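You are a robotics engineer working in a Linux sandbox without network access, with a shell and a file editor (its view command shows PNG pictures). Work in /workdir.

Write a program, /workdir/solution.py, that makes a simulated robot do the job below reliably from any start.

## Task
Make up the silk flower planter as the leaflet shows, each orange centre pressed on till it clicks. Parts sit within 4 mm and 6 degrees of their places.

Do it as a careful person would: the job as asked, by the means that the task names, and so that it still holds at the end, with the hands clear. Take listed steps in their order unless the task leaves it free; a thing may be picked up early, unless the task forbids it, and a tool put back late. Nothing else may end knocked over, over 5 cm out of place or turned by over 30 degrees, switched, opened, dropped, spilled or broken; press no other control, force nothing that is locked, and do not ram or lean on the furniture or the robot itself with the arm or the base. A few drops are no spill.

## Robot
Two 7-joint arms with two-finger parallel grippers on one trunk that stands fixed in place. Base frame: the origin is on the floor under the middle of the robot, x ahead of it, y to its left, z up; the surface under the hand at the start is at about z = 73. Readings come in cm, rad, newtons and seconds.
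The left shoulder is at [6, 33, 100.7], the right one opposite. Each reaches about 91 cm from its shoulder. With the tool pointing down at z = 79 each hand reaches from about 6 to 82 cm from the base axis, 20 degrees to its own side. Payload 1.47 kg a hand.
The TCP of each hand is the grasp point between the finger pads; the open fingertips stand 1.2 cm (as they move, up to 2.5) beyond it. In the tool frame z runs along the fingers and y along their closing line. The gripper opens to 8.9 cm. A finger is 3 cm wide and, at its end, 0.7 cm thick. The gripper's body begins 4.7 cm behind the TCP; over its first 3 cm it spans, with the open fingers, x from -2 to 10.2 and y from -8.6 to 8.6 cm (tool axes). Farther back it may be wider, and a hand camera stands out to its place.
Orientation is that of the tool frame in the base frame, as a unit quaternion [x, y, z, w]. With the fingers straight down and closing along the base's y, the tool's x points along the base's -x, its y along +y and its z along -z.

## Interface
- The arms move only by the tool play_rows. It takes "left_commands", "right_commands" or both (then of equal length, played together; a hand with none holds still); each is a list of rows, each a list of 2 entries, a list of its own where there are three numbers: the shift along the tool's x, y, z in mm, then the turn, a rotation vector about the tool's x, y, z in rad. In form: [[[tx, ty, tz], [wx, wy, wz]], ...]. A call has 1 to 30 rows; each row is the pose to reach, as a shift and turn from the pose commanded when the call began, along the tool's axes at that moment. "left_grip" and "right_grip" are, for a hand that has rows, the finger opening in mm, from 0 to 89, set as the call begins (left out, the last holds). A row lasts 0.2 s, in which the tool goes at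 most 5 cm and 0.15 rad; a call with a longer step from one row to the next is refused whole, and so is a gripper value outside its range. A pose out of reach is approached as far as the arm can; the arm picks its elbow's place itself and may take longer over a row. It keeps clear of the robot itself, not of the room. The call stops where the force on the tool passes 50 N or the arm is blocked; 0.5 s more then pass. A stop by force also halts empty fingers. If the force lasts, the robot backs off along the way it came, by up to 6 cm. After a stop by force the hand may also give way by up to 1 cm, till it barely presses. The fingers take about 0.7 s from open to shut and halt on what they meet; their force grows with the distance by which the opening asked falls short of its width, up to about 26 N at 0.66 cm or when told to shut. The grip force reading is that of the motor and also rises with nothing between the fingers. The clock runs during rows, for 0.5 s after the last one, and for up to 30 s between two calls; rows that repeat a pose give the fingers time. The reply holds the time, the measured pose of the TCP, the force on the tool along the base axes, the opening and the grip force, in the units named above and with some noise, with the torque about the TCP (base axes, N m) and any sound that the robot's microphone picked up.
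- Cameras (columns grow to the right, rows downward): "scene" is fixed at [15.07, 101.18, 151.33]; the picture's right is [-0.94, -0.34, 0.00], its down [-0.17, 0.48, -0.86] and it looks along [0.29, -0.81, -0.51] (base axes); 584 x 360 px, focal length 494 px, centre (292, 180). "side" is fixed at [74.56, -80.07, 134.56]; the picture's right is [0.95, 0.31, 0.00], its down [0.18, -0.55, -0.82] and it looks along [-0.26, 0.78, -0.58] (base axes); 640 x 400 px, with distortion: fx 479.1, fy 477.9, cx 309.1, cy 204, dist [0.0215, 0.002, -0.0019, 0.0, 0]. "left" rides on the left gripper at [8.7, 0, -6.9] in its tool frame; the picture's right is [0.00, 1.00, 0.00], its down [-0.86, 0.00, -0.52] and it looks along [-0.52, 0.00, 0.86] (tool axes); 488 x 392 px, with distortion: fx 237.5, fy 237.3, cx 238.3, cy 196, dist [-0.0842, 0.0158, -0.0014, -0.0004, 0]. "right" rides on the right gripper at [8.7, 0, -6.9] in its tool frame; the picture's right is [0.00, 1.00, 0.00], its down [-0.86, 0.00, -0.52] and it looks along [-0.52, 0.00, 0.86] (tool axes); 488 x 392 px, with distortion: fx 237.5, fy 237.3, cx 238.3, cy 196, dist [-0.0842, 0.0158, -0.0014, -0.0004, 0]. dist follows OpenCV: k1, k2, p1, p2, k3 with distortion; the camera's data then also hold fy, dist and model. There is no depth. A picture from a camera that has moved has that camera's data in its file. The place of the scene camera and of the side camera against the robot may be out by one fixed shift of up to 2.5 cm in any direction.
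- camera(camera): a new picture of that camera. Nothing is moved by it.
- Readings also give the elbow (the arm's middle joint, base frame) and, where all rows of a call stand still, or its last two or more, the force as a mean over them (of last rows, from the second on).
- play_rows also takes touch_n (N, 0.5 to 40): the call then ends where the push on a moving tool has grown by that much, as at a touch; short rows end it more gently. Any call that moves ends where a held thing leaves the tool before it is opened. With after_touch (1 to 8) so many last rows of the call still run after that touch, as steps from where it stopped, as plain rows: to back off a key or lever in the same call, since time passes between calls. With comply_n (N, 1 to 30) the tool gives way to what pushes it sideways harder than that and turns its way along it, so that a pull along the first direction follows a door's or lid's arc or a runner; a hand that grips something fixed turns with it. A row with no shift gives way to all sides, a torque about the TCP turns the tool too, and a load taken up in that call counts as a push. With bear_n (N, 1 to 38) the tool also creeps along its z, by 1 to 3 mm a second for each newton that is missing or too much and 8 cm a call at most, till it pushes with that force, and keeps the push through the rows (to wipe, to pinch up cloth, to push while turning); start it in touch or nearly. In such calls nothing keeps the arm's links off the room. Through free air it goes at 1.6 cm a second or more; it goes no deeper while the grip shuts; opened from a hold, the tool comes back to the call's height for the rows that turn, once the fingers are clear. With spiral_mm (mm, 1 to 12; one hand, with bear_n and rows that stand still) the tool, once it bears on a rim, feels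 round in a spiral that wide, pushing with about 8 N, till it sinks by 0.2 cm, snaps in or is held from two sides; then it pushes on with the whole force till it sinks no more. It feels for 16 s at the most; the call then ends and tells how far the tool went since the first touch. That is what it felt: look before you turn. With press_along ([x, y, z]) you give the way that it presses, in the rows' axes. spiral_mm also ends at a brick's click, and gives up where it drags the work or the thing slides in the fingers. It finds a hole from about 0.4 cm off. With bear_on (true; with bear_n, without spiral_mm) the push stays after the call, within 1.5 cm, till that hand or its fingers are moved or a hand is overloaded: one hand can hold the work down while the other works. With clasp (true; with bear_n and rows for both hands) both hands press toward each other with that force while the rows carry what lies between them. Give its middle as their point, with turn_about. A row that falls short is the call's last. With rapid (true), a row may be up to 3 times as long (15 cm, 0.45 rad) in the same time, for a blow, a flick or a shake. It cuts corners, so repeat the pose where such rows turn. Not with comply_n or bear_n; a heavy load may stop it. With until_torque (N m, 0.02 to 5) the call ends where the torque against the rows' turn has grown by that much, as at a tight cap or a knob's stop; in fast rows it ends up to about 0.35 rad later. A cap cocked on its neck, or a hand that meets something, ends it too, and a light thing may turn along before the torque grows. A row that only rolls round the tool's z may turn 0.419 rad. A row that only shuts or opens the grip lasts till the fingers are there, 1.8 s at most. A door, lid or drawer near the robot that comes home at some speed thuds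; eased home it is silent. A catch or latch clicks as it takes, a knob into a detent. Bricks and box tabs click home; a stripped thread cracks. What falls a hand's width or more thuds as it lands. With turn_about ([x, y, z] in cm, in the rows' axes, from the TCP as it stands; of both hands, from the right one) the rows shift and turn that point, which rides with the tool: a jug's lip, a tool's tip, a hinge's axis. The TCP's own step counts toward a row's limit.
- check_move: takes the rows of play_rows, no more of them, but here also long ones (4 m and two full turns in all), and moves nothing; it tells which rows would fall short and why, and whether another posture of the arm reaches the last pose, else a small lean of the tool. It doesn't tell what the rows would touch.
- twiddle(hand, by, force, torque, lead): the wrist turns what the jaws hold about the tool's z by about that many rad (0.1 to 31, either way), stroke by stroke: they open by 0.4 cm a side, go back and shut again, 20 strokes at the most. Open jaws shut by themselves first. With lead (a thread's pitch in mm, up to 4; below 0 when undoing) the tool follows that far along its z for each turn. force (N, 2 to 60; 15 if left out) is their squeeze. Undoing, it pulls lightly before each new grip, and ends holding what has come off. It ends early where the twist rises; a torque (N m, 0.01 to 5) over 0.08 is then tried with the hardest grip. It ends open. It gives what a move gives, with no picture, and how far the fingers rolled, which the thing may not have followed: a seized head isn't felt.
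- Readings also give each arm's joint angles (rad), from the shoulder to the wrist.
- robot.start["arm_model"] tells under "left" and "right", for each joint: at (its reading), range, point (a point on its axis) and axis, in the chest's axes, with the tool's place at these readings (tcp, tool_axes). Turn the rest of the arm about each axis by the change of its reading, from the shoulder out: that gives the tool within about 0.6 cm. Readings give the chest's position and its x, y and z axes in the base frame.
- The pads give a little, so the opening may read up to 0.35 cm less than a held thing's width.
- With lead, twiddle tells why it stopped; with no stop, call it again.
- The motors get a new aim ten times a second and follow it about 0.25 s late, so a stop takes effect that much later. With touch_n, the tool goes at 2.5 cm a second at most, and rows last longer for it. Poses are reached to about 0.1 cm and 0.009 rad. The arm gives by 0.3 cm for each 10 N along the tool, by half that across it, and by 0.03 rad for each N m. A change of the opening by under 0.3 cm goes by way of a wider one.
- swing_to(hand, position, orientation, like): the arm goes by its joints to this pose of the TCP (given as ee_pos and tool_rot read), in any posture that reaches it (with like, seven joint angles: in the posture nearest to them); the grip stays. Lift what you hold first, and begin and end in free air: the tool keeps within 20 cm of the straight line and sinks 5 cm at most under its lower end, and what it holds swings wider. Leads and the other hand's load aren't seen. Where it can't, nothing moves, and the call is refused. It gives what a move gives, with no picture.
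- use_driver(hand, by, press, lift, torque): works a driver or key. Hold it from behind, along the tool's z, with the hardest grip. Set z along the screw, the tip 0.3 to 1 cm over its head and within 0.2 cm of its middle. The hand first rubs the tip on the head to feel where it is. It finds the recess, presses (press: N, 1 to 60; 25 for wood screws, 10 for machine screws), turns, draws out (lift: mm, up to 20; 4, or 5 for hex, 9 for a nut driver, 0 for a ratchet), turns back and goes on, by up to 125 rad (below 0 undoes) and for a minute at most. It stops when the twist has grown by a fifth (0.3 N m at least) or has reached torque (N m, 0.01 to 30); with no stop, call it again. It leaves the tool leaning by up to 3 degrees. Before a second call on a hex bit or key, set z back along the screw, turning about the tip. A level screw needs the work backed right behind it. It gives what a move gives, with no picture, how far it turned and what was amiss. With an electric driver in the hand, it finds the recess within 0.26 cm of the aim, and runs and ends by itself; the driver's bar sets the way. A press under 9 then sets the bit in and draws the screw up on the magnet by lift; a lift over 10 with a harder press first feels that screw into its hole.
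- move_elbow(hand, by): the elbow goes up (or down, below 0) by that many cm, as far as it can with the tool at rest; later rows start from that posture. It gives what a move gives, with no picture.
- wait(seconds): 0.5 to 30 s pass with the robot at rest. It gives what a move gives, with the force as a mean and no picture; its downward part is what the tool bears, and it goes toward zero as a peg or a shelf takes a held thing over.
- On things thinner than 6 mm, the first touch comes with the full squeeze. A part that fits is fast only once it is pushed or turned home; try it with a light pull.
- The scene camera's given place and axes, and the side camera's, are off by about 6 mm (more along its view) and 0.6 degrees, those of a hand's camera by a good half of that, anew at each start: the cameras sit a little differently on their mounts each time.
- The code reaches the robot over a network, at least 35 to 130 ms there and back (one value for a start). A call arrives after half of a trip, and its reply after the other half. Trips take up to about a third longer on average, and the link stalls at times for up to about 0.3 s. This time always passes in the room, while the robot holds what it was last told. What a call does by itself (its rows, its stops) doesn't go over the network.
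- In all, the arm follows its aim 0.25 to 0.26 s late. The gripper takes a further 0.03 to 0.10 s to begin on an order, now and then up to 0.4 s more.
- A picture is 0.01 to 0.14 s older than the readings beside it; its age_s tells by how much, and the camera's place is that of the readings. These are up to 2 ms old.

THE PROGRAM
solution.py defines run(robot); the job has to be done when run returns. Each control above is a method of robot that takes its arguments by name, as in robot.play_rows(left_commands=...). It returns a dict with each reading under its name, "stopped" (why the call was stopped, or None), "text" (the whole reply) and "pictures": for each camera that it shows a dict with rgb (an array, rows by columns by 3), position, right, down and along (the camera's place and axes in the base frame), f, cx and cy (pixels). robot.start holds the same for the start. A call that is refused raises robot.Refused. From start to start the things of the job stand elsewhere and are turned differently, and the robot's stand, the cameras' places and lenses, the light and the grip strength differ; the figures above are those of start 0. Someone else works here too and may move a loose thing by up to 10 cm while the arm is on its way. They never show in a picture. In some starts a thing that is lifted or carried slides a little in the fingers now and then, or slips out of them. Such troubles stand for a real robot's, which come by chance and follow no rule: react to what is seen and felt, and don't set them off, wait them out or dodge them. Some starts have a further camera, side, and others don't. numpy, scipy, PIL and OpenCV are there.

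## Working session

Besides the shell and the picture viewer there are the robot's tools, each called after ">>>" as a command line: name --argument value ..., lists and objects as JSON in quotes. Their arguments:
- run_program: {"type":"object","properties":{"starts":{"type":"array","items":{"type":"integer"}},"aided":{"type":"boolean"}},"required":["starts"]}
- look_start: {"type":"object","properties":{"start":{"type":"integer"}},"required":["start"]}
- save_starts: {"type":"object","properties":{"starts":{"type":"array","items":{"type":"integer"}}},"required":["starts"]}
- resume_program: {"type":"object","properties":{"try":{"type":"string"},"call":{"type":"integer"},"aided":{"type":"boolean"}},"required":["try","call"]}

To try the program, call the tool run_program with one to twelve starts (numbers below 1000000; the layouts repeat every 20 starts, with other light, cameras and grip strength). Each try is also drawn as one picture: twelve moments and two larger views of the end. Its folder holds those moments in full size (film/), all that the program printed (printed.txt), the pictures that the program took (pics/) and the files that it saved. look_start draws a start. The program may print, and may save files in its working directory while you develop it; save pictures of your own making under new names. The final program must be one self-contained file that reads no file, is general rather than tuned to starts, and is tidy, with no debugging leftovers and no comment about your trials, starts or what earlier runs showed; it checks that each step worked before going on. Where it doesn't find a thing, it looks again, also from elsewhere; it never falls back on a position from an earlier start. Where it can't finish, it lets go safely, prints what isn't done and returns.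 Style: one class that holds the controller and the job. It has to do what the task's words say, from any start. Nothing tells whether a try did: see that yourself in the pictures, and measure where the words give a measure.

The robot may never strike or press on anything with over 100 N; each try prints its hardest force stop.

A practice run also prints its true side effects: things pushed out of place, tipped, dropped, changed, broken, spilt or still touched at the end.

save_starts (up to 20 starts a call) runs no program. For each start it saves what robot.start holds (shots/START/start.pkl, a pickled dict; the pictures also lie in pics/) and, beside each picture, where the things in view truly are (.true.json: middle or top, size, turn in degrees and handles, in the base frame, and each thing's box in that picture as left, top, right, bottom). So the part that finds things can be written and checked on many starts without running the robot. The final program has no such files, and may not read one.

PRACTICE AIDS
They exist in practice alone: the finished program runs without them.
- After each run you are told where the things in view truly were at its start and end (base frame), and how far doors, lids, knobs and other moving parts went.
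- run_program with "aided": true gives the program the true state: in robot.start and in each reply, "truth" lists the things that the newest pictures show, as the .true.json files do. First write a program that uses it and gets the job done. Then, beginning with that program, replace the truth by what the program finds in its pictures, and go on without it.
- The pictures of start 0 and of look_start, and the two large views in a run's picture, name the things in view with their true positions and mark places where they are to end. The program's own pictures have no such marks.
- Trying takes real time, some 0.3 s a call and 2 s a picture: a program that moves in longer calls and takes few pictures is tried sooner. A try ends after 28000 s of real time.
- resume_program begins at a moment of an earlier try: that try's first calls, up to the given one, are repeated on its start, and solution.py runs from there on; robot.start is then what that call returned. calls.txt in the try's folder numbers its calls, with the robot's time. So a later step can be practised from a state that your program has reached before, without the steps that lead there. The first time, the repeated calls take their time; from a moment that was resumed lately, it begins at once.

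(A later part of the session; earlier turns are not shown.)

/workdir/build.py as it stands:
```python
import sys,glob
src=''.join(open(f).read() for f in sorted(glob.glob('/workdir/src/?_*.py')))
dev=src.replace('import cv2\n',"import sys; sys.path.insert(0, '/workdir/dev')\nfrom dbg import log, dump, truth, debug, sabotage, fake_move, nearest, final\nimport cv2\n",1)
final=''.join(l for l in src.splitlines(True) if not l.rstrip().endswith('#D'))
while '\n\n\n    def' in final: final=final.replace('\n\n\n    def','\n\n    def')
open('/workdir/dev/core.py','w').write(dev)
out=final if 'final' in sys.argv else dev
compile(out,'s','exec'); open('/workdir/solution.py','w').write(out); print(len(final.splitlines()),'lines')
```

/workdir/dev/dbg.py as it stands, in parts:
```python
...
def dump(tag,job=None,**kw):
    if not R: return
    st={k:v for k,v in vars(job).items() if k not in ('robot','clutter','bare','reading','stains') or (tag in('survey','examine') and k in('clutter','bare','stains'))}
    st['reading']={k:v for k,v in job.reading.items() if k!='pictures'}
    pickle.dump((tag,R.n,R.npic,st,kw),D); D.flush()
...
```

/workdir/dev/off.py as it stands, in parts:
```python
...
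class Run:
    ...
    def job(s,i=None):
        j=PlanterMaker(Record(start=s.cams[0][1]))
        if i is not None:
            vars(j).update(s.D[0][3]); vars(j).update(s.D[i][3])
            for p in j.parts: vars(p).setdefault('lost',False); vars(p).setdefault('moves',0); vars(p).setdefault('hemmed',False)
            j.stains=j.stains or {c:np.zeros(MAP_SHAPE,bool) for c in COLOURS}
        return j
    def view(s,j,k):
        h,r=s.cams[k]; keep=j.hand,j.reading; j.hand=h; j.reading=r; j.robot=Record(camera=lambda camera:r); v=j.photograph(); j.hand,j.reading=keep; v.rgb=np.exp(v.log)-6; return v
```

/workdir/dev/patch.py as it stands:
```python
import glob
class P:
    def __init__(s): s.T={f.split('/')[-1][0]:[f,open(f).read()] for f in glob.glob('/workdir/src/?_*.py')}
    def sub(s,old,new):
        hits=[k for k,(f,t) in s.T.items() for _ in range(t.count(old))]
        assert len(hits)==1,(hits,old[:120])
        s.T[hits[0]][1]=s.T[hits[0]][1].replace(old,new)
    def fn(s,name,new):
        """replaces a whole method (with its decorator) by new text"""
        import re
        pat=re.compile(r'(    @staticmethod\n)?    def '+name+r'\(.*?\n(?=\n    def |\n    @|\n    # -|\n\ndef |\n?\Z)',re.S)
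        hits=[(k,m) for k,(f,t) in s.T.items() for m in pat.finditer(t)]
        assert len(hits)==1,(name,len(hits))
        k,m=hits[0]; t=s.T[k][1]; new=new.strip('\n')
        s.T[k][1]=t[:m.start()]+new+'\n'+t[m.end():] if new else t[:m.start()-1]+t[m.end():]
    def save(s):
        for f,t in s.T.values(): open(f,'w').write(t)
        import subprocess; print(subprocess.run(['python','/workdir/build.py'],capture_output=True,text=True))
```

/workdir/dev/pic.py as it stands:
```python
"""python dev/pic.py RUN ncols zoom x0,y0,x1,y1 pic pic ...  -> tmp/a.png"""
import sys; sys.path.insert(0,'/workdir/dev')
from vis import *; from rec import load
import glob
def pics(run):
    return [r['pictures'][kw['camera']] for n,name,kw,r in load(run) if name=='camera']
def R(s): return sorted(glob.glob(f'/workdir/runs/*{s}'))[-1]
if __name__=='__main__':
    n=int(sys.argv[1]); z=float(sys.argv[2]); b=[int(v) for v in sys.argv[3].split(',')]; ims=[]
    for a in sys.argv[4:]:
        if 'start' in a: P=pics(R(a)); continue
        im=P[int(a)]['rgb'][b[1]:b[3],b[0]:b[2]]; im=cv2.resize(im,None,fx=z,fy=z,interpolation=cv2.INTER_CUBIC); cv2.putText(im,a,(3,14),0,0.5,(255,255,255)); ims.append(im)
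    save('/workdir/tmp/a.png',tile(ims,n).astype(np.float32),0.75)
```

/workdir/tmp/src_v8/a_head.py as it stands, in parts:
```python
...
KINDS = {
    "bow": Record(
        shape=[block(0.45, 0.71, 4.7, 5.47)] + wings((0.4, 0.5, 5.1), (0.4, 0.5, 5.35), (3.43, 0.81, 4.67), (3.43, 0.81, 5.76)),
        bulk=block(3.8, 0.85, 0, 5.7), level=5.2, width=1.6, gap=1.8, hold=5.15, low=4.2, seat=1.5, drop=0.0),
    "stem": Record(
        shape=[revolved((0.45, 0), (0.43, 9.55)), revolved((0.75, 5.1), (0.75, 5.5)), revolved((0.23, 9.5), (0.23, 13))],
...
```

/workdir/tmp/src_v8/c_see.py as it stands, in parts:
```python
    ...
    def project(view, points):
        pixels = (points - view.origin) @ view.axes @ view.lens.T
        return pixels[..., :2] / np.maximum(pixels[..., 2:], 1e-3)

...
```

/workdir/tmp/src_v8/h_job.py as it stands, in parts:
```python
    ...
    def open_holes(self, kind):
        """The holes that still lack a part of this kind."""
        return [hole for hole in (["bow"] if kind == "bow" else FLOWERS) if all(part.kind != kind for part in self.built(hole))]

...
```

View /workdir/tmp/a.png

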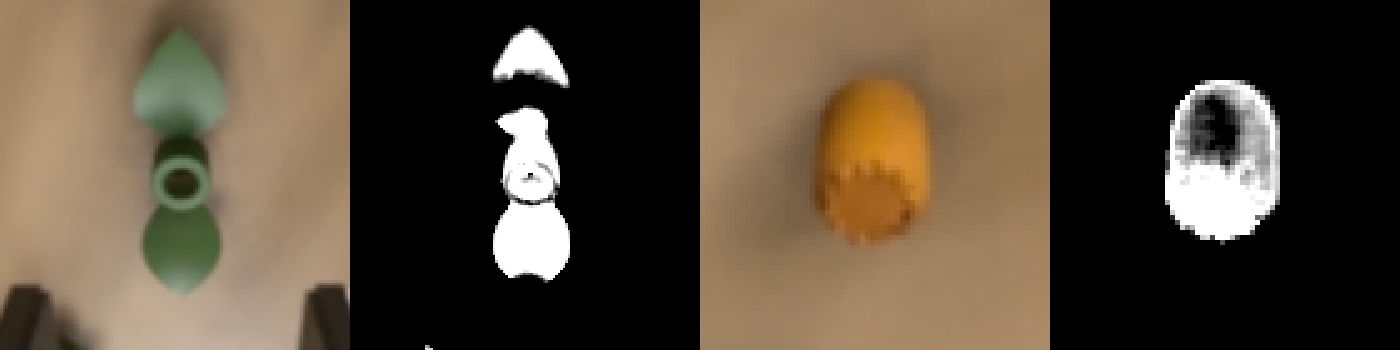

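```bash
cd /workdir && export OMP_NUM_THREADS=1; cat > tmp/t64.py <<'EOF'
import sys,re; sys.path.insert(0,'/workdir/dev')
from off import *
out={'orange':[], 'yellow':[]}; keep=[]
for d in sorted(glob.glob('/workdir/runs/02[567]_*')+glob.glob('/workdir/runs/030_*')):
    try: r=Run(d[14:]); j=r.job(0)
    except Exception as e: continue
    L=open(d+'/log.txt').read().split('\n'); plan=None
    for i,l in enumerate(L):
        m=re.match(r'PLAN (\w+) (\[.*?\]) \[(.*?)\]',l)
        if m: plan=m
        m=re.match(r'  inspect (\w+) \[(.*?)\] \S+ (\S+)',l)
        if m and float(m[3])>0.4 and (m[1]=='centre' or m[1] in('large','small') and 'yellow' in plan[2]):
            k=int(re.search(r'pic(\d+)',L[i-1])[1]); v=r.view(j,k)
            at=np.array(plan[3].split(),float)+np.array(m[2].split(),float); c='orange' if m[1]=='centre' else 'yellow'
            px=j.project(v,at+KINDS[m[1]].shape[0]); M=np.zeros(v.open.shape,np.uint8); cv2.fillConvexPoly(M,cv2.convexHull(px.astype(np.int32)),1)
            M=cv2.erode(M,np.ones((5,5),np.uint8))*(v.open>0)
            log=(v.log-j.wood[v.hand])[M>0]; ab=np.c_[log[:,0]-log[:,1],log[:,1]-log[:,2]]
            out[c].append((d[14:],ab.astype(np.float32)))
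pickle.dump(out,open('/workdir/tmp/oy.pkl','wb'))
ims=[]
H={c:np.histogram2d(*np.vstack([ab[np.random.randint(len(ab),size=300)] for _,ab in out[c]]).T[::-1],bins=[330,240],range=[(0,2.2),(-0.4,1.2)])[0] for c in out}
im=np.dstack([np.log1p(H['orange']),np.log1p(H['yellow']),0*H['yellow']]); im=cv2.resize((im/im.max()*400).clip(0,255).astype(np.uint8),None,fx=2,fy=2)
for h in (58,76,100): cv2.line(im,(120,0),(int(120+900*np.cos(np.radians(h))),int(900*np.sin(np.radians(h)))),(80,80,255))
cv2.imwrite('/workdir/tmp/a.png',im[...,::-1]); print({c:len(v) for c,v in out.items()})
EOF
python tmp/t64.py
```

```text
{'orange': 121, 'yellow': 68}
```

View /workdir/tmp/a.png

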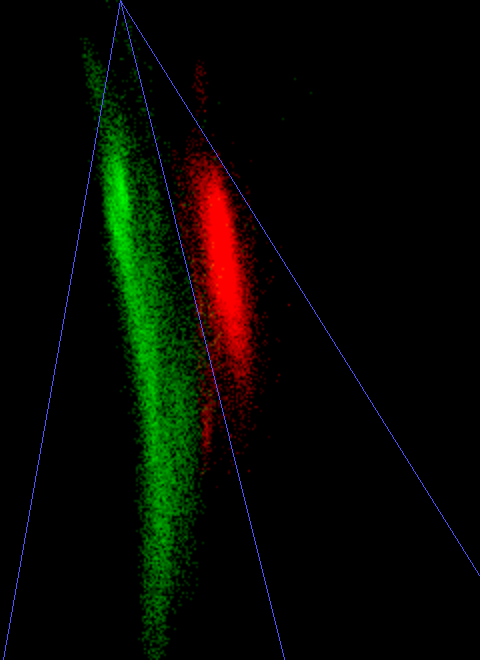

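```bash
cd /workdir && s(){ f=runs/$1/log.txt; n=$(grep -n "$2" $f | head -1 | cut -d: -f1); echo "== $1"; sed -n "$((n-$3)),$((n+$4))p" $f | cut -c1-175 | grep -v "$5"; }; s 027_start1626 "BAD GRASP" 9 0 XXX; s 027_start1683 "BAD GRASP" 10 0 XXX; s 027_start1737 "would not go" 75 0 "^  #"; s 030_start1842 "would not go" 75 0 "^  #"; s 030_start1976 "no room" 5 3 "^  #"
```

```text
== 027_start1626
  #112 pic25 right
  inspect large [-0.    0.04  0.  ] 0.0 0.85
  grasp [63.5 -4.4 75.4  0.   0.   0. ] 0.1
  #114 t191 r n5 [63.48, -4.31, 77.95] F [-0.3, -0.7, 0.6] w 6.99 {'right_grip': 69.5}  
  #115 t192 r n1 [63.5, -4.44, 77.94] F [0.9, -0.4, -0.4] w 6.99   
  #116 t193 r n1 [63.52, -4.31, 77.93] F [0.3, -0.1, 0.2] w 6.99   
  #117 pic26 right
  last look 0.36 0.58
  #118 t196 r n9 [63.55, -4.44, 75.79] F [0.2, 0.0, -0.1] w 6.99 {'touch_n': 4} stopped in row 9 (right hand): touch;  
  BAD GRASP False 6.99
== 027_start1683
PLAN leaf ['pink'] [48.4 40.2 72.9] left 16 0
  #251 t462 l n16 [49.24, 42.58, 85.26] F [0.0, -0.1, -0.7] w 5.0 {'left_grip': 50.0}  
  #252 pic47 left
  inspect leaf [0.02 0.01 0.  ] -0.2 0.86
  grasp [48.4 40.  75.9 66.7 16.   0. ] 4.3
  #254 t465 l n6 [48.28, 39.98, 77.65] F [-0.3, -0.2, -0.3] w 3.31 {'left_grip': 33.0}  
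  #255 pic48 left
  last look 1.0 0.0
  #256 t467 l n7 [48.29, 40.0, 75.9] F [0.2, 1.5, 0.1] w 3.31 {'touch_n': 4}  
  #257 t468 l n3 [48.3, 39.99, 75.91] F [-0.4, -0.7, -0.3] w 2.34 {'left_grip': 7.0}  
  BAD GRASP True 2.34
== 027_start1737
  TRUE [('stem', [-0.1, -0.1], 1.5, -82.0, 0), ('leaf pair', [0.1, -0.1], 16.8, 81.0, 2)]
  review bow bow -0.2 0.81 TRUE None
  review leaf purple -0.5 0.77 TRUE ([-0.0, 0.0], 7.1, 'yaw', np.float64(-0.0), 'tilt', 0)
  review leaf yellow -1.3 0.76 TRUE ([0.0, 0.0], 7.1, 'yaw', np.float64(-1.0), 'tilt', 0)
  review leaf pink -0.9 0.77 TRUE ([0.1, -0.1], 7.1, 'yaw', np.float64(-0.0), 'tilt', 0)
PLAN calyx ['yellow'] [34.9  6.  73. ] left 0 0
  inspect calyx [-0.03 -0.03  0.  ] 0.0 0.81
  grasp [34.9  5.9 75.6 20.   0.   0. ] 0.0
  last look 0.99 0.0
  setting yellow [57.7  0.9 86.8 20.  -0.   0. ] 0.0
  slip [ 0.23 -0.16  0.  ] w 2.94
  probe [0. 0.] foot [0.   0.03] over seat 3.25 over entry -0.15 
  probe [-0.12 -0.07] foot [-0.13 -0.11] over seat 3.21 over entry -0.19 
  probe [0.18 0.03] foot [0.2  0.03] over seat 3.21 over entry -0.19 
  probe [-0.15  0.08] foot [-0.1   0.04] over seat 3.24 over entry -0.16 
  probe [ 0.08 -0.15] foot [ 0.11 -0.18] over seat 3.15 over entry -0.25 
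  probe [0.1 0.2] foot [0.16 0.19] over seat 3.24 over entry -0.16 
  probe [-0.3  -0.05] foot [-0.28 -0.08] over seat 3.21 over entry -0.19 
  probe [-0.07  0.2 ] foot [-0.07  0.09] over seat 3.27 over entry -0.13 
  probe [0.35 0.08] foot [0.38 0.02] over seat 3.16 over entry -0.24 
  probe [-0.1  -0.25] foot [-0.12 -0.23] over seat 3.17 over entry -0.23 
  moss [ 0.14 -0.26  0.  ] 0.3
  STEM leaf [0.1  0.06 0.  ] 0.66 ([-0.0, -0.1], 7.1, 'yaw', np.float64(-0.0), 'tilt', 0)
  STEM leaf [0.07 0.07 0.  ] 0.73 ([-0.0, -0.0], 7.1, 'yaw', np.float64(-1.0), 'tilt', 0)
  STEM leaf [0.06 0.06 0.  ] 0.76 ([-0.1, -0.0], 7.1, 'yaw', np.float64(-0.0), 'tilt', 0)
MISHAP the calyx would not go into its place
== 030_start1842
  review leaf yellow -0.9 0.76 TRUE ([0.1, 0.0], 7.1, 'yaw', np.float64(-0.8), 'tilt', 0)
  review bow bow -0.2 0.79 TRUE None
  review leaf purple -0.3 0.75 TRUE ([-0.0, 0.1], 7.1, 'yaw', np.float64(-0.8), 'tilt', 0)
  review leaf pink -0.5 0.74 TRUE ([0.0, 0.0], 7.1, 'yaw', np.float64(0.2), 'tilt', 0)
PLAN large ['pink'] [ 42.8 -27.6  73. ] right 0 0
  inspect large [-4.63 -1.46  0.  ] 0.0 0.76
  grasp [ 38.1 -29.2  75.4 -20.    0.    0. ] 0.0
  last look 0.92 0.05
  setting pink [ 50.6  -0.2  87.5 -20.   -0.    0. ] 0.0
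  slip [0. 0. 0.] w 5.34
  probe [0. 0.] foot [0.04 0.01] over seat 2.24 over entry -0.16 
  probe [-0.12  0.03] foot [-0.08  0.1 ] over seat 2.19 over entry -0.21 
  probe [ 0.15 -0.1 ] foot [ 0.21 -0.09] over seat 2.3 over entry -0.1 
  probe [-0.12 -0.07] foot [-0.1  -0.08] over seat 2.24 over entry -0.16 
  probe [-0.27  0.08] foot [-0.21  0.08] over seat 2.17 over entry -0.23 
  probe [0.15 0.13] foot [0.24 0.15] over seat 2.29 over entry -0.11 
  probe [ 0.05 -0.2 ] foot [ 0.08 -0.21] over seat 2.27 over entry -0.13 
  probe [0.   0.23] foot [-0.03  0.2 ] over seat 2.22 over entry -0.18 
  probe [-0.32 -0.05] foot [-0.3 -0.1] over seat 2.18 over entry -0.22 
  probe [ 0.38 -0.1 ] foot [ 0.43 -0.01] over seat 2.36 over entry -0.04 
  moss [0.14 0.18 0.  ] 0.2
  STEM leaf [0.06 0.08 0.  ] 0.74 ([-0.0, -0.0], 7.1, 'yaw', np.float64(0.2), 'tilt', 0)
  STEM leaf [0.17 0.12 0.  ] 0.25 ([-0.1, -0.1], 7.1, 'yaw', np.float64(-0.8), 'tilt', 0)
  STEM leaf [-0.17 -1.03  0.  ] 0.17 ([0.2, 1.1], 7.1, 'yaw', np.float64(-0.8), 'tilt', 0)
MISHAP the large would not go into its place
== 030_start1976
  TRUE [('stem', [0.0, -0.0], 1.5, -120.0, 0), ('leaf pair', [0.0, 0.1], 16.9, 89.0, 5)]
PLAN leaf ['purple'] [61.3 30.1 73. ] left 0 0
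  inspect leaf [-0.03  0.03  0.  ] 0.7 0.84
MISHAP there is no room for the fingers at the leaf
PLAN leaf ['purple'] [61.3 30.1 73. ] left -16 0
```

```bash
cd /workdir && cat > tmp/p72.py <<'EOF'
import sys; sys.path.insert(0,'/workdir/dev')
from patch import P
p=P()
p.sub('''            if seen.overlap < (0.4 if part.moves > 3 or tall else 0.6):
''','''            if seen.overlap < (0.4 if part.moves > 3 or tall else 0.6) or np.linalg.norm(seen.at - part.at) > 1.5:
''')
p.sub('''                mishaps[str(mishap)] += 3 if str(mishap).endswith("not found") else 1
                if mishaps[str(mishap)] > 5:
''','''                case = str(mishap), len(self.open_holes(kind))
                mishaps[case] += 3 if str(mishap).endswith("not found") else 1
                if mishaps[case] > 5:
''')
p.save()
EOF
python tmp/p72.py && python dev/lint.py; cat > tmp/t65.py <<'EOF'
import glob,re,numpy as np
for f in sorted(glob.glob('runs/02[4-7]*/log.txt')+glob.glob('runs/03*/log.txt')):
    for l in open(f):
        m=re.match(r'  inspect (\w+) \[(.*?)\] (\S+) (\S+)',l)
        if m and np.linalg.norm(np.array(m[2].split(),float))>0.9 and float(m[4])>0.4: print(f[5:-8],l.strip())
EOF
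python tmp/t65.py
```

```text
CompletedProcess(args=['python', '/workdir/build.py'], returncode=0, stdout='1643 lines\n', stderr='')
undefined self. set() unused methods set()
undefined names set() unused set()
long lines []
030_start1842 inspect large [-4.63 -1.46  0.  ] 0.0 0.76
```

```bash
cd /workdir && rm -rf tmp/src_v8 && cp -r src tmp/src_v8 && python build.py final && cp solution.py tmp/final_v8.py && grep -n "#D\|log(\|dump(\|debug\|truth\|open(\|pickle" solution.py | grep -v "np.log\|past_gripper\|\.open" ; python -c "import ast;ast.parse(open('solution.py').read())"; python -m pyflakes solution.py 2>/dev/null | head; grep -n "^class \|^def run" solution.py; grep -n "def draw_out" -A26 solution.py
```

```text
1643 lines
182:class PlanterMaker:
1642:def run(robot):
1298:    def draw_out(self):
1299-        """Draws a leaf pair by its wing along the table to where its hub is easy to grip. Returns whether there is a way."""
1300-        part, start = self.held.part, raised(self.pose[self.hand], 0.2)
1301-        now, later = self.terrain(), self.terrain(extra=self.flowers())
1302-        grips = [grip for grip in self.grips(part.kind) if not grip.wing]
1303-        options = []
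1304-        for distance, yaw in product((4, 6, 8, 11, 14), range(0, 360, 15)):
1305-            shift = distance * heading(yaw)
1306-            way = np.linspace(start, start + np.r_[shift, 0, 0, 0], 2 * distance + 1)[2:]
1307-            there = Record(**{**vars(part), "at": part.at + shift})
1308-            if (self.bare[cells(there.at)] and self.within_reach(self.hand, raised(way, 2.0)).all()
1309-                    and self.shortfall(now, way, self.held.width + 0.8, 0, self.load()).max() <= 0):
1310-                options.append((min(self.grasp(there, grip, later)[0] for grip in grips) + distance / 10, way[-1]))
1311-        cost, end = min(options, key=lambda option: option[0], default=(np.inf, None))
1312-        if cost > 4:
1313-            return False
1314-        self.play(self.steps([start, end], 0.45), touch=3)
1315-        self.check_hold()
1316-        self.let_go()
1317-        part.moves += 1
1318-        return True
1319-
1320-    def let_go(self, hole=None, wider=0.8):
1321-        """Opens the fingers and lifts them clear of the part."""
1322-        held = self.held
1323-        part, form = held.part, KINDS[held.part.kind]
1324-        at, axes = self.tool(self.hand)
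```

>>> run_program --starts '[2009,2030,2053,2067,2086,2101,2124,2143,2178,2199,2214,2228]'

```text
start 2009: the program ran to its end; ended at 1030 s after 629 calls; force stops 0; side effects: none; picture: runs/031_start2009/film.png
truly, at the start (base frame, cm): flower planter middle [59.3, -1.0, 75.4], turned -90.0 degrees; flower stem middle [47.4, 19.1, 80.0], turned -63.0 degrees; leaf pair middle [48.6, 2.7, 73.7], turned -31.0 degrees; flower calyx middle [52.2, 29.8, 73.5], turned 138.0 degrees; large pink petal cup middle [72.8, -28.8, 74.0], turned -180.0 degrees; small pink petal cup middle [65.2, -30.5, 74.0], turned 125.0 degrees; flower stem middle [50.8, 20.9, 80.0], turned -63.0 degrees; leaf pair middle [81.4, 25.2, 73.7], turned 8.0 degrees; flower calyx middle [60.7, 17.9, 73.5], turned -48.0 degrees; large yellow petal cup middle [47.9, -13.2, 74.0], turned -148.0 degrees; small yellow petal cup middle [52.1, -22.5, 74.0], turned 123.0 degrees; flower stem middle [54.1, 22.6, 80.0], turned -63.0 degrees; leaf pair middle [60.4, 31.4, 73.7], turned 10.0 degrees; flower calyx middle [35.4, 18.7, 73.5], turned -170.0 degrees; large purple petal cup middle [66.1, -18.7, 74.0], turned -97.0 degrees; small purple petal cup middle [42.5, -23.5, 74.0], turned -98.0 degrees
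truly, at the end (base frame, cm): flower planter middle [59.3, -1.0, 75.4], turned -90.0 degrees; flower stem middle [60.1, 7.8, 81.0], turned -103.0 degrees; leaf pair middle [60.1, -1.0, 80.8], turned -89.0 degrees; flower calyx middle [60.1, -1.0, 84.6], turned 81.0 degrees; large pink petal cup middle [60.1, 7.8, 86.1], turned 110.0 degrees; small pink petal cup middle [60.2, 7.8, 86.9], turned 127.0 degrees; flower stem middle [60.1, -1.0, 81.0], turned -60.0 degrees; leaf pair middle [60.1, 7.7, 80.8], turned -90.0 degrees; large yellow petal cup middle [60.0, -1.0, 86.1], turned -167.0 degrees; small yellow petal cup middle [60.1, -1.0, 86.9], turned 125.0 degrees; flower stem middle [60.1, -9.8, 81.0], turned -63.0 degrees; leaf pair middle [60.1, -9.9, 80.8], turned -90.0 degrees; flower calyx middle [60.1, -9.9, 84.6], turned -171.0 degrees; large purple petal cup middle [60.0, -9.9, 86.1], turned -97.0 degrees; small purple petal cup middle [60.0, -9.9, 86.9], turned -97.0 degrees; bow pick middle [56.7, -5.4, 77.5], turned 90.0 degrees
The planter is made up.

start 2030: the program ran to its end; ended at 953 s after 590 calls; force stops 0; side effects: none; picture: runs/031_start2030/film.png
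truly, at the start (base frame, cm): flower planter middle [59.4, -8.8, 75.4], turned -91.0 degrees; flower stem middle [57.4, 9.0, 80.0], turned -90.0 degrees; leaf pair middle [46.3, 18.1, 73.7], turned 108.0 degrees; flower calyx middle [37.8, 18.1, 73.5], turned 73.0 degrees; large pink petal cup middle [64.6, -29.2, 74.0], turned -150.0 degrees; small pink petal cup middle [37.8, -36.2, 74.0], turned -112.0 degrees; flower stem middle [61.2, 9.0, 80.0], turned -90.0 degrees; leaf pair middle [56.0, 16.6, 73.7], turned 10.0 degrees; flower calyx middle [38.9, 10.4, 73.5], turned 134.0 degrees; large yellow petal cup middle [80.6, -33.2, 74.0], turned 59.0 degrees; small yellow petal cup middle [48.6, -5.0, 74.0], turned 89.0 degrees; flower stem middle [65.0, 9.0, 80.0], turned -90.0 degrees; leaf pair middle [76.4, 20.3, 73.7], turned -2.0 degrees; flower calyx middle [48.9, -17.2, 73.5], turned -83.0 degrees; large purple petal cup middle [47.2, -25.2, 74.0], turned 98.0 degrees; small purple petal cup middle [56.3, -26.2, 74.0], turned 30.0 degrees
truly, at the end (base frame, cm): flower planter middle [59.4, -8.8, 75.4], turned -91.0 degrees; flower stem middle [60.4, -0.1, 81.0], turned -99.0 degrees; leaf pair middle [60.1, -17.7, 80.8], turned 89.0 degrees; flower calyx middle [60.4, -0.1, 84.6], turned 73.0 degrees; large pink petal cup middle [60.4, -0.1, 86.1], turned -169.0 degrees; small pink petal cup middle [60.4, -0.1, 86.9], turned -100.0 degrees; flower stem middle [60.0, -17.7, 81.0], turned -100.0 degrees; leaf pair middle [60.2, -8.9, 80.8], turned -89.0 degrees; flower calyx middle [60.2, -8.9, 84.6], turned 135.0 degrees; large yellow petal cup middle [60.2, -8.8, 86.1], turned -22.0 degrees; small yellow petal cup middle [60.2, -8.8, 86.9],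 turned 92.0 degrees; flower stem middle [60.2, -8.8, 81.0], turned -80.0 degrees; leaf pair middle [60.4, 0.0, 80.8], turned 89.0 degrees; flower calyx middle [60.0, -17.7, 84.6], turned -85.0 degrees; large purple petal cup middle [60.0, -17.7, 86.1], turned 67.0 degrees; small purple petal cup middle [60.1, -17.7, 86.9], turned 82.0 degrees
The planter is made up.

start 2053: the program ran to its end; ended at 841 s after 503 calls; force stops 0; side effects: none; picture: runs/031_start2053/film.png
truly, at the start (base frame, cm): flower planter middle [53.1, 7.1, 75.4], turned -100.0 degrees; flower stem middle [47.4, 24.0, 80.0], turned -90.0 degrees; leaf pair middle [42.9, 32.5, 73.7], turned -101.0 degrees; flower calyx middle [24.9, 12.4, 73.5], turned -147.0 degrees; large pink petal cup middle [32.1, -7.2, 74.0], turned -76.0 degrees; small pink petal cup middle [35.5, 1.6, 74.0], turned -152.0 degrees; flower stem middle [51.2, 24.0, 80.0], turned -90.0 degrees; leaf pair middle [54.0, 31.4, 73.7], turned 175.0 degrees; flower calyx middle [34.0, 21.0, 73.5], turned -47.0 degrees; large yellow petal cup middle [40.9, 16.8, 74.0], turned -1.0 degrees; small yellow petal cup middle [26.1, 0.9, 74.0], turned -80.0 degrees; flower stem middle [55.0, 24.0, 80.0], turned -90.0 degrees; leaf pair middle [70.5, 29.9, 73.7], turned 139.0 degrees; flower calyx middle [32.5, 34.3, 73.5], turned 65.0 degrees; large purple petal cup middle [54.4, -12.9, 74.0], turned 69.0 degrees; small purple petal cup middle [28.1, -21.5, 74.0], turned 102.0 degrees
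truly, at the end (base frame, cm): flower planter middle [53.1, 7.1, 75.4], turned -100.0 degrees; flower stem middle [55.4, 15.6, 81.0], turned -81.0 degrees; leaf pair middle [54.0, 6.9, 80.8], turned -101.0 degrees; flower calyx middle [53.9, 6.9, 84.6], turned -148.0 degrees; large pink petal cup middle [55.4, 15.5, 86.1], turned -67.0 degrees; small pink petal cup middle [55.4, 15.6, 86.9], turned -150.0 degrees; flower stem middle [53.9, 6.9, 81.0], turned -82.0 degrees; leaf pair middle [52.4, -1.7, 80.8], turned 80.0 degrees; flower calyx middle [55.4, 15.6, 84.6], turned -27.0 degrees; large yellow petal cup middle [54.0, 6.9, 86.1], turned -2.0 degrees; small yellow petal cup middle [53.9, 7.0, 86.9], turned -84.0 degrees; flower stem middle [52.4, -1.7, 81.0], turned -111.0 degrees; leaf pair middle [55.4, 15.6, 80.8], turned 80.0 degrees; flower calyx middle [52.4, -1.7, 84.6], turned 26.0 degrees; large purple petal cup middle [52.4, -1.7, 86.1], turned 89.0 degrees; small purple petal cup middle [52.4, -1.7, 86.9], turned 98.0 degrees
The planter is made up.

start 2067: the program ran to its end; ended at 967 s after 595 calls; force stops 0; side effects: none; picture: runs/031_start2067/film.png
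truly, at the start (base frame, cm): flower planter middle [66.7, -2.0, 75.4], turned 90.0 degrees; flower stem middle [59.6, 26.5, 80.0], turned -91.0 degrees; leaf pair middle [41.3, 35.9, 73.7], turned 34.0 degrees; flower calyx middle [57.2, 14.4, 73.5], turned -42.0 degrees; large pink petal cup middle [59.4, -22.0, 74.0], turned 127.0 degrees; small pink petal cup middle [46.0, -26.8, 74.0], turned 79.0 degrees; flower stem middle [63.4, 26.5, 80.0], turned -91.0 degrees; leaf pair middle [63.3, 35.9, 73.7], turned 19.0 degrees; flower calyx middle [49.9, 5.5, 73.5], turned 88.0 degrees; large yellow petal cup middle [52.0, -7.4, 74.0], turned -23.0 degrees; small yellow petal cup middle [41.4, 3.2, 74.0], turned -132.0 degrees; flower stem middle [67.2, 26.4, 80.0], turned -91.0 degrees; leaf pair middle [75.7, 32.1, 73.7], turned -51.0 degrees; flower calyx middle [51.3, 33.3, 73.5], turned 8.0 degrees; large purple petal cup middle [71.5, -24.6, 74.0], turned 63.0 degrees; small purple petal cup middle [41.2, -10.4, 74.0], turned -151.0 degrees
truly, at the end (base frame, cm): flower planter middle [66.7, -2.0, 75.4], turned 90.0 degrees; flower stem middle [66.0, -10.8, 81.0], turned -111.0 degrees; leaf pair middle [65.9, -2.0, 80.8], turned -90.0 degrees; flower calyx middle [65.8, 6.8, 84.6], turned -32.0 degrees; large pink petal cup middle [66.0, -10.8, 86.1], turned 178.0 degrees; small pink petal cup middle [66.0, -10.8, 86.9], turned 166.0 degrees; flower stem middle [65.9, -2.0, 81.0], turned -91.0 degrees; leaf pair middle [66.0, -10.8, 80.8], turned -89.0 degrees; large yellow petal cup middle [65.9, -2.0, 86.1], turned -53.0 degrees; small yellow petal cup middle [65.8, -2.0, 86.9], turned -132.0 degrees; flower stem middle [65.8, 6.8, 81.0], turned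 -77.0 degrees; leaf pair middle [65.8, 6.8, 80.8], turned -90.0 degrees; flower calyx middle [66.0, -10.8, 84.6], turned -101.0 degrees; large purple petal cup middle [65.8, 6.8, 86.1], turned 23.0 degrees; small purple petal cup middle [65.8, 6.8, 86.9], turned -147.0 degrees; bow pick middle [69.3, 2.4, 77.5], turned 90.0 degrees
The planter is made up.

start 2086: the program ran to its end; ended at 1065 s after 671 calls; force stops 0; side effects: none; picture: runs/031_start2086/film.png
truly, at the start (base frame, cm): flower planter middle [54.3, 4.0, 75.4], turned -90.0 degrees; flower stem middle [51.0, 23.5, 80.0], turned -72.0 degrees; leaf pair middle [40.8, 11.4, 73.7], turned -179.0 degrees; flower calyx middle [40.3, 31.1, 73.5], turned 168.0 degrees; large pink petal cup middle [41.5, -2.2, 74.0], turned 160.0 degrees; small pink petal cup middle [62.9, -15.2, 74.0], turned 11.0 degrees; flower stem middle [54.6, 24.7, 80.0], turned -72.0 degrees; leaf pair middle [64.7, 25.5, 73.7], turned -89.0 degrees; flower calyx middle [32.7, 37.5, 73.5], turned 18.0 degrees; large yellow petal cup middle [51.9, -22.3, 74.0], turned 172.0 degrees; small yellow petal cup middle [34.0, 22.5, 74.0], turned -36.0 degrees; flower stem middle [58.2, 25.9, 80.0], turned -72.0 degrees; leaf pair middle [55.4, 35.1, 73.7], turned -18.0 degrees; flower calyx middle [41.4, 6.2, 73.5], turned 60.0 degrees; large purple petal cup middle [63.5, -4.4, 74.0], turned 0.0 degrees; small purple petal cup middle [30.8, 4.0, 74.0], turned -31.0 degrees
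truly, at the end (base frame, cm): flower planter middle [54.3, 4.0, 75.4], turned -90.0 degrees; flower stem middle [55.1, 12.7, 81.0], turned -71.0 degrees; leaf pair middle [55.1, 4.0, 80.8], turned -90.0 degrees; flower calyx middle [55.1, -4.9, 84.6], turned 170.0 degrees; large pink petal cup middle [55.1, 12.7, 86.1], turned 140.0 degrees; small pink petal cup middle [55.1, 12.7, 86.9], turned 3.0 degrees; flower stem middle [55.1, 4.0, 81.0], turned -71.0 degrees; leaf pair middle [55.0, 12.8, 80.8], turned -90.0 degrees; flower calyx middle [55.1, 4.0, 84.6], turned -37.0 degrees; large yellow petal cup middle [55.0, 4.0, 86.1], turned 172.0 degrees; small yellow petal cup middle [55.0, 4.0, 86.9], turned -39.0 degrees; flower stem middle [55.1, -4.9, 81.0], turned -72.0 degrees; leaf pair middle [55.1, -4.9, 80.8], turned -90.0 degrees; flower calyx middle [55.1, 12.7, 84.6], turned 31.0 degrees; large purple petal cup middle [55.1, -4.9, 86.1], turned -29.0 degrees; small purple petal cup middle [55.1, -4.8, 86.9], turned -35.0 degrees
The planter is made up.

start 2101: the program ran to its end; ended at 872 s after 507 calls; force stops 0; side effects: none; picture: runs/031_start2101/film.png
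truly, at the start (base frame, cm): flower planter middle [68.0, -5.0, 75.4], turned -96.0 degrees; flower stem middle [67.4, 14.7, 80.0], turned -100.0 degrees; leaf pair middle [79.4, 23.3, 73.7], turned 166.0 degrees; flower calyx middle [55.7, -8.3, 73.5], turned 115.0 degrees; large pink petal cup middle [68.1, -26.9, 74.0], turned -98.0 degrees; small pink petal cup middle [77.0, -23.3, 74.0], turned -162.0 degrees; flower stem middle [71.2, 14.0, 80.0], turned -100.0 degrees; leaf pair middle [67.0, 24.1, 73.7], turned -142.0 degrees; flower calyx middle [46.8, -19.8, 73.5], turned 118.0 degrees; large yellow petal cup middle [60.0, -33.4, 74.0], turned -88.0 degrees; small yellow petal cup middle [56.9, -18.3, 74.0], turned 21.0 degrees; flower stem middle [74.9, 13.4, 80.0], turned -100.0 degrees; leaf pair middle [49.5, 23.3, 73.7], turned -122.0 degrees; flower calyx middle [57.3, 27.7, 73.5], turned -129.0 degrees; large purple petal cup middle [81.1, -38.1, 74.0], turned 12.0 degrees; small purple petal cup middle [47.4, -30.9, 74.0], turned 65.0 degrees
truly, at the end (base frame, cm): flower planter middle [68.0, -5.0, 75.4], turned -96.0 degrees; flower stem middle [67.8, -13.8, 81.0], turned -129.0 degrees; leaf pair middle [67.8, -13.8, 80.8], turned -96.0 degrees; flower calyx middle [68.8, -5.1, 84.6], turned 144.0 degrees; large pink petal cup middle [69.7, 3.8, 86.1], turned 163.0 degrees; small pink petal cup middle [69.7, 3.7, 86.9], turned -145.0 degrees; flower stem middle [68.8, -5.1, 81.0], turned -110.0 degrees; leaf pair middle [68.8, -5.1, 80.8], turned 84.0 degrees; flower calyx middle [69.7, 3.7, 84.6], turned 108.0 degrees; large yellow petal cup middle [68.7, -5.1, 86.1], turned -99.0 degrees; small yellow petal cup middle [68.7, -5.1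, 86.9], turned 20.0 degrees; flower stem middle [69.7, 3.7, 81.0], turned -120.0 degrees; leaf pair middle [69.7, 3.8, 80.8], turned -96.0 degrees; flower calyx middle [67.8, -13.9, 84.6], turned 162.0 degrees; large purple petal cup middle [67.8, -13.9, 86.1], turned 12.0 degrees; small purple petal cup middle [67.8, -13.8, 86.9], turned 66.0 degrees
The planter is made up.

start 2124: the program ran to its end; ended at 854 s after 533 calls; force stops 0; side effects: none; picture: runs/031_start2124/film.png
truly, at the start (base frame, cm): flower planter middle [67.8, 2.5, 75.4], turned -91.0 degrees; flower stem middle [62.4, 19.0, 80.0], turned -90.0 degrees; leaf pair middle [61.7, 28.9, 73.7], turned -111.0 degrees; flower calyx middle [55.2, 26.8, 73.5], turned 85.0 degrees; large pink petal cup middle [44.8, -29.5, 74.0], turned -113.0 degrees; small pink petal cup middle [53.0, -4.6, 74.0], turned 38.0 degrees; flower stem middle [66.2, 19.0, 80.0], turned -90.0 degrees; leaf pair middle [79.7, 29.8, 73.7], turned 121.0 degrees; flower calyx middle [48.8, 32.7, 73.5], turned 33.0 degrees; large yellow petal cup middle [43.2, -1.3, 74.0], turned -48.0 degrees; small yellow petal cup middle [53.6, -31.0, 74.0], turned 11.0 degrees; flower stem middle [70.0, 19.0, 80.0], turned -90.0 degrees; leaf pair middle [70.7, 29.3, 73.7], turned -80.0 degrees; flower calyx middle [53.0, 13.8, 73.5], turned -158.0 degrees; large purple petal cup middle [57.8, -21.5, 74.0], turned 179.0 degrees; small purple petal cup middle [57.1, -14.1, 74.0], turned -48.0 degrees
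truly, at the end (base frame, cm): flower planter middle [67.8, 2.5, 75.4], turned -91.0 degrees; flower stem middle [68.4, -6.3, 81.0], turned -110.0 degrees; leaf pair middle [68.8, 11.2, 80.8], turned -91.0 degrees; flower calyx middle [68.4, -6.4, 84.6], turned 6.0 degrees; large pink petal cup middle [68.8, 11.2, 86.1], turned -84.0 degrees; small pink petal cup middle [68.8, 11.2, 86.9], turned 42.0 degrees; flower stem middle [68.6, 2.5, 81.0], turned -70.0 degrees; leaf pair middle [68.5, 2.5, 80.8], turned 90.0 degrees; flower calyx middle [68.8, 11.2, 84.6], turned -27.0 degrees; large yellow petal cup middle [68.6, 2.5, 86.1], turned -67.0 degrees; small yellow petal cup middle [68.5, 2.5, 86.9], turned 63.0 degrees; flower stem middle [68.8, 11.3, 81.0], turned -90.0 degrees; leaf pair middle [68.4, -6.4, 80.8], turned 89.0 degrees; flower calyx middle [68.6, 2.5, 84.6], turned -158.0 degrees; large purple petal cup middle [68.4, -6.3, 86.1], turned 169.0 degrees; small purple petal cup middle [68.4, -6.4, 86.9], turned -46.0 degrees
The planter is made up.

start 2143: the program ran to its end; ended at 904 s after 577 calls; force stops 0; side effects: none; picture: runs/031_start2143/film.png
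truly, at the start (base frame, cm): flower planter middle [55.2, 9.6, 75.4], turned -88.0 degrees; flower stem middle [46.4, 30.9, 80.0], turned -97.0 degrees; leaf pair middle [48.4, 40.1, 73.7], turned -114.0 degrees; flower calyx middle [40.1, 20.7, 73.5], turned 124.0 degrees; large pink petal cup middle [45.3, -19.7, 74.0], turned -45.0 degrees; small pink petal cup middle [33.7, 7.8, 74.0], turned 5.0 degrees; flower stem middle [50.1, 30.5, 80.0], turned -97.0 degrees; leaf pair middle [37.6, 40.7, 73.7], turned 59.0 degrees; flower calyx middle [46.2, 3.7, 73.5], turned -154.0 degrees; large yellow petal cup middle [37.1, -1.0, 74.0], turned -47.0 degrees; small yellow petal cup middle [39.9, 8.6, 74.0], turned 79.0 degrees; flower stem middle [53.9, 30.0, 80.0], turned -97.0 degrees; leaf pair middle [41.7, 15.0, 73.7], turned -180.0 degrees; flower calyx middle [64.0, 12.8, 73.5], turned -126.0 degrees; large purple petal cup middle [55.7, -18.4, 74.0], turned -161.0 degrees; small purple petal cup middle [33.5, -15.0, 74.0], turned -157.0 degrees
truly, at the end (base frame, cm): flower planter middle [55.2, 9.6, 75.4], turned -88.0 degrees; flower stem middle [55.7, 18.4, 81.0], turned -88.0 degrees; leaf pair middle [55.7, 18.4, 80.8], turned 92.0 degrees; flower calyx middle [55.8, 18.4, 84.6], turned 125.0 degrees; large pink petal cup middle [55.7, 18.4, 86.1], turned -66.0 degrees; small pink petal cup middle [55.7, 18.4, 86.9], turned 0.0 degrees; flower stem middle [56.1, 9.7, 81.0], turned -88.0 degrees; leaf pair middle [56.4, 0.9, 80.8], turned 92.0 degrees; flower calyx middle [56.4, 0.8, 84.6], turned -143.0 degrees; large yellow petal cup middle [56.1, 9.7, 86.1], turned -77.0 degrees; small yellow petal cup middle [56.1, 9.7, 86.9], turned 82.0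 degrees; flower stem middle [56.4, 0.8, 81.0], turned -80.0 degrees; leaf pair middle [56.1, 9.6, 80.8], turned -89.0 degrees; flower calyx middle [56.0, 9.7, 84.6], turned -117.0 degrees; large purple petal cup middle [56.4, 0.8, 86.1], turned -161.0 degrees; small purple petal cup middle [56.4, 0.8, 86.9], turned -156.0 degrees
The planter is made up.

start 2178: the program ran to its end; ended at 1135 s after 720 calls; force stops 0; side effects: none; picture: runs/031_start2178/film.png
truly, at the start (base frame, cm): flower planter middle [63.8, -7.9, 75.4], turned -90.0 degrees; flower stem middle [59.1, 8.9, 80.0], turned -88.0 degrees; leaf pair middle [57.5, 19.6, 73.7], turned -60.0 degrees; flower calyx middle [85.3, 17.2, 73.5], turned 106.0 degrees; large pink petal cup middle [60.6, -28.6, 74.0], turned -1.0 degrees; small pink petal cup middle [49.5, -12.3, 74.0], turned 180.0 degrees; flower stem middle [62.9, 9.0, 80.0], turned -88.0 degrees; leaf pair middle [52.5, -5.2, 73.7], turned 143.0 degrees; flower calyx middle [41.6, 15.3, 73.5], turned -67.0 degrees; large yellow petal cup middle [36.9, -33.4, 74.0], turned -165.0 degrees; small yellow petal cup middle [39.2, -3.9, 74.0], turned -128.0 degrees; flower stem middle [66.7, 9.1, 80.0], turned -88.0 degrees; leaf pair middle [68.3, 14.5, 73.7], turned -2.0 degrees; flower calyx middle [36.7, -15.6, 73.5], turned -107.0 degrees; large purple petal cup middle [49.3, -33.9, 74.0], turned -84.0 degrees; small purple petal cup middle [64.4, -36.3, 74.0], turned -39.0 degrees
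truly, at the end (base frame, cm): flower planter middle [63.8, -7.9, 75.4], turned -90.0 degrees; flower stem middle [64.6, 0.9, 81.0], turned -118.0 degrees; leaf pair middle [64.5, -16.7, 80.8], turned -91.0 degrees; large pink petal cup middle [64.6, 0.9, 86.1], turned 39.0 degrees; small pink petal cup middle [64.6, 0.9, 86.9], turned 176.0 degrees; flower stem middle [64.6, -7.8, 81.0], turned -80.0 degrees; leaf pair middle [64.6, -7.8, 80.8], turned 90.0 degrees; flower calyx middle [64.7, 0.8, 84.6], turned 155.0 degrees; large yellow petal cup middle [64.6, -7.9, 86.1], turned 146.0 degrees; small yellow petal cup middle [64.6, -7.9, 86.9], turned -132.0 degrees; flower stem middle [64.5, -16.7, 81.0], turned -9.0 degrees; leaf pair middle [64.6, 0.9, 80.8], turned -91.0 degrees; flower calyx middle [64.6, -7.8, 84.6], turned -107.0 degrees; large purple petal cup middle [64.5, -16.7, 86.1], turned -114.0 degrees; small purple petal cup middle [64.5, -16.7, 86.9], turned -43.0 degrees; bow pick middle [61.2, -12.3, 77.5], turned 90.0 degrees
The planter is made up.

start 2199: the program ran to its end; ended at 895 s after 547 calls; force stops 0; side effects: none; picture: runs/031_start2199/film.png
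truly, at the start (base frame, cm): flower planter middle [59.5, 2.3, 75.4], turned -90.0 degrees; flower stem middle [57.4, 19.0, 80.0], turned -90.0 degrees; leaf pair middle [74.5, 29.7, 73.7], turned -133.0 degrees; flower calyx middle [68.7, 12.5, 73.5], turned -13.0 degrees; large pink petal cup middle [55.4, -19.9, 74.0], turned -96.0 degrees; small pink petal cup middle [50.0, -6.1, 74.0], turned 81.0 degrees; flower stem middle [61.2, 19.0, 80.0], turned -90.0 degrees; leaf pair middle [42.1, 32.8, 73.7], turned -16.0 degrees; flower calyx middle [35.6, 18.7, 73.5], turned -33.0 degrees; large yellow petal cup middle [44.9, -19.4, 74.0], turned -107.0 degrees; small yellow petal cup middle [49.1, 0.9, 74.0], turned 113.0 degrees; flower stem middle [65.0, 19.0, 80.0], turned -90.0 degrees; leaf pair middle [67.1, 29.0, 73.7], turned -80.0 degrees; flower calyx middle [46.5, 25.0, 73.5], turned -24.0 degrees; large purple petal cup middle [41.3, -9.5, 74.0], turned 82.0 degrees; small purple petal cup middle [72.2, -31.8, 74.0], turned 52.0 degrees
truly, at the end (base frame, cm): flower planter middle [59.5, 2.3, 75.4], turned -90.0 degrees; flower stem middle [60.2, 11.1, 81.0], turned -82.0 degrees; leaf pair middle [60.3, 2.3, 80.8], turned -90.0 degrees; flower calyx middle [60.2, 2.3, 84.6], turned 4.0 degrees; large pink petal cup middle [60.2, 11.1, 86.1], turned -65.0 degrees; small pink petal cup middle [60.2, 11.1, 86.9], turned 88.0 degrees; flower stem middle [60.2, 2.3, 81.0], turned -112.0 degrees; leaf pair middle [60.3, 11.2, 80.8], turned -90.0 degrees; flower calyx middle [60.2, 11.1, 84.6], turned -35.0 degrees; large yellow petal cup middle [60.2, 2.3, 86.1], turned -86.0 degrees; small yellow petal cup middle [60.3, 2.4, 86.9], turned 112.0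 degrees; flower stem middle [60.3, -6.5, 81.0], turned -51.0 degrees; leaf pair middle [60.4, -6.4, 80.8], turned -89.0 degrees; flower calyx middle [60.4, -6.5, 84.6], turned -52.0 degrees; large purple petal cup middle [60.3, -6.4, 86.1], turned 113.0 degrees; small purple petal cup middle [60.4, -6.5, 86.9], turned 87.0 degrees
The planter is made up.

start 2214: the program ran to its end; ended at 942 s after 600 calls; force stops 0; side effects: none; picture: runs/031_start2214/film.png
truly, at the start (base frame, cm): flower planter middle [54.3, -2.3, 75.4], turned 98.0 degrees; flower stem middle [46.0, 18.9, 80.0], turned -101.0 degrees; leaf pair middle [31.0, 26.7, 73.7], turned 94.0 degrees; flower calyx middle [30.0, 17.5, 73.5], turned -61.0 degrees; large pink petal cup middle [28.7, -28.9, 74.0], turned -66.0 degrees; small pink petal cup middle [48.0, -26.3, 74.0], turned 143.0 degrees; flower stem middle [49.8, 18.2, 80.0], turned -101.0 degrees; leaf pair middle [51.3, 29.1, 73.7], turned -78.0 degrees; flower calyx middle [29.1, -0.4, 73.5], turned 16.0 degrees; large yellow petal cup middle [26.2, -9.3, 74.0], turned -152.0 degrees; small yellow petal cup middle [36.8, -18.2, 74.0], turned -33.0 degrees; flower stem middle [53.5, 17.5, 80.0], turned -101.0 degrees; leaf pair middle [40.1, 31.2, 73.7], turned 20.0 degrees; flower calyx middle [33.0, 11.2, 73.5], turned 14.0 degrees; large purple petal cup middle [38.5, -5.7, 74.0], turned 103.0 degrees; small purple petal cup middle [59.1, -33.0, 74.0], turned -50.0 degrees
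truly, at the end (base frame, cm): flower planter middle [54.3, -2.3, 75.4], turned 98.0 degrees; flower stem middle [54.7, -11.2, 81.0], turned -100.0 degrees; leaf pair middle [53.6, -2.4, 80.8], turned -85.0 degrees; flower calyx middle [54.6, -11.2, 84.6], turned -59.0 degrees; large pink petal cup middle [54.6, -11.2, 86.1], turned -66.0 degrees; small pink petal cup middle [54.7, -11.2, 86.9], turned 139.0 degrees; flower stem middle [53.5, -2.4, 81.0], turned -105.0 degrees; leaf pair middle [54.7, -11.2, 80.8], turned -83.0 degrees; flower calyx middle [52.4, 6.3, 84.6], turned 15.0 degrees; large yellow petal cup middle [53.5, -2.5, 86.1], turned -161.0 degrees; small yellow petal cup middle [53.5, -2.5, 86.9], turned -36.0 degrees; flower stem middle [52.4, 6.3, 81.0], turned -99.0 degrees; leaf pair middle [52.4, 6.2, 80.8], turned -82.0 degrees; flower calyx middle [53.5, -2.5, 84.6], turned 12.0 degrees; large purple petal cup middle [52.4, 6.2, 86.1], turned 82.0 degrees; small purple petal cup middle [52.4, 6.3, 86.9], turned -48.0 degrees
The planter is made up.

start 2228: the program ran to its end; ended at 757 s after 495 calls; force stops 0; side effects: none; picture: runs/031_start2228/film.png
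truly, at the start (base frame, cm): flower planter middle [65.1, -10.0, 75.4], turned -92.0 degrees; flower stem middle [63.5, 8.6, 80.0], turned -97.0 degrees; leaf pair middle [75.5, 19.7, 73.7], turned 170.0 degrees; flower calyx middle [39.4, -17.6, 73.5], turned -145.0 degrees; large pink petal cup middle [72.3, -39.7, 74.0], turned -1.0 degrees; small pink petal cup middle [45.0, -37.3, 74.0], turned -97.0 degrees; flower stem middle [67.2, 8.1, 80.0], turned -97.0 degrees; leaf pair middle [46.3, 22.6, 73.7], turned -16.0 degrees; flower calyx middle [42.0, -7.9, 73.5], turned 137.0 degrees; large yellow petal cup middle [62.5, -29.9, 74.0], turned -66.0 degrees; small yellow petal cup middle [52.6, -17.2, 74.0], turned 25.0 degrees; flower stem middle [71.0, 7.6, 80.0], turned -97.0 degrees; leaf pair middle [51.9, -3.9, 73.7], turned 123.0 degrees; flower calyx middle [44.3, 0.3, 73.5], turned 61.0 degrees; large purple petal cup middle [72.1, -30.2, 74.0], turned 132.0 degrees; small purple petal cup middle [50.2, -29.7, 74.0], turned -6.0 degrees
truly, at the end (base frame, cm): flower planter middle [65.1, -10.0, 75.4], turned -92.0 degrees; flower stem middle [66.2, -1.3, 81.0], turned -108.0 degrees; leaf pair middle [66.2, -1.3, 80.8], turned 88.0 degrees; flower calyx middle [66.1, -1.2, 84.6], turned -144.0 degrees; large pink petal cup middle [66.1, -1.3, 86.1], turned -22.0 degrees; small pink petal cup middle [66.2, -1.2, 86.9], turned -88.0 degrees; flower stem middle [65.8, -10.1, 81.0], turned -97.0 degrees; leaf pair middle [65.6, -18.9, 80.8], turned -93.0 degrees; flower calyx middle [65.8, -10.1, 84.6], turned 137.0 degrees; large yellow petal cup middle [65.8, -10.1, 86.1], turned -35.0 degrees; small yellow petal cup middle [65.8, -10.1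, 86.9], turned 25.0 degrees; flower stem middle [65.6, -18.8, 81.0], turned -125.0 degrees; leaf pair middle [65.8, -10.1, 80.8], turned 86.0 degrees; flower calyx middle [65.6, -18.9, 84.6], turned 60.0 degrees; large purple petal cup middle [65.6, -18.9, 86.1], turned 133.0 degrees; small purple petal cup middle [65.5, -18.8, 86.9], turned -3.0 degrees
The planter is made up.
```

```bash
cd /workdir && cat dev/ends.py | head -20; python dev/ends.py 031; ls runs/031_start2178; grep -c -i "snap\|click" runs/031_start*/calls.txt runs/031_start*/printed.txt | head -3
```

```text
import sys,glob,os,cv2,numpy as np
tiles=[]
for run in sorted(glob.glob('/workdir/runs/'+sys.argv[1]+'_*')):
    f=sorted(glob.glob(run+'/pics/*.png'),key=lambda p:int(os.path.basename(p).split('_')[0]))[-1]
    im=cv2.imread(f); h,w=im.shape[:2]; im=im[h//2-95:h//2+85,w//2-135:w//2+125]
    im=cv2.resize(im,None,fx=1.9,fy=1.9,interpolation=cv2.INTER_CUBIC); cv2.putText(im,run.split('start')[-1],(4,18),0,0.6,(255,255,255),2); tiles.append(im)
while len(tiles)%3: tiles.append(0*tiles[0])
cv2.imwrite('/workdir/tmp/a.png',np.vstack([np.hstack(tiles[i:i+3]) for i in range(0,len(tiles),3)]))
calls.txt
film
film.png
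pics
printed.txt
solution.py
runs/031_start2009/calls.txt:0
runs/031_start2030/calls.txt:0
runs/031_start2053/calls.txt:0
```

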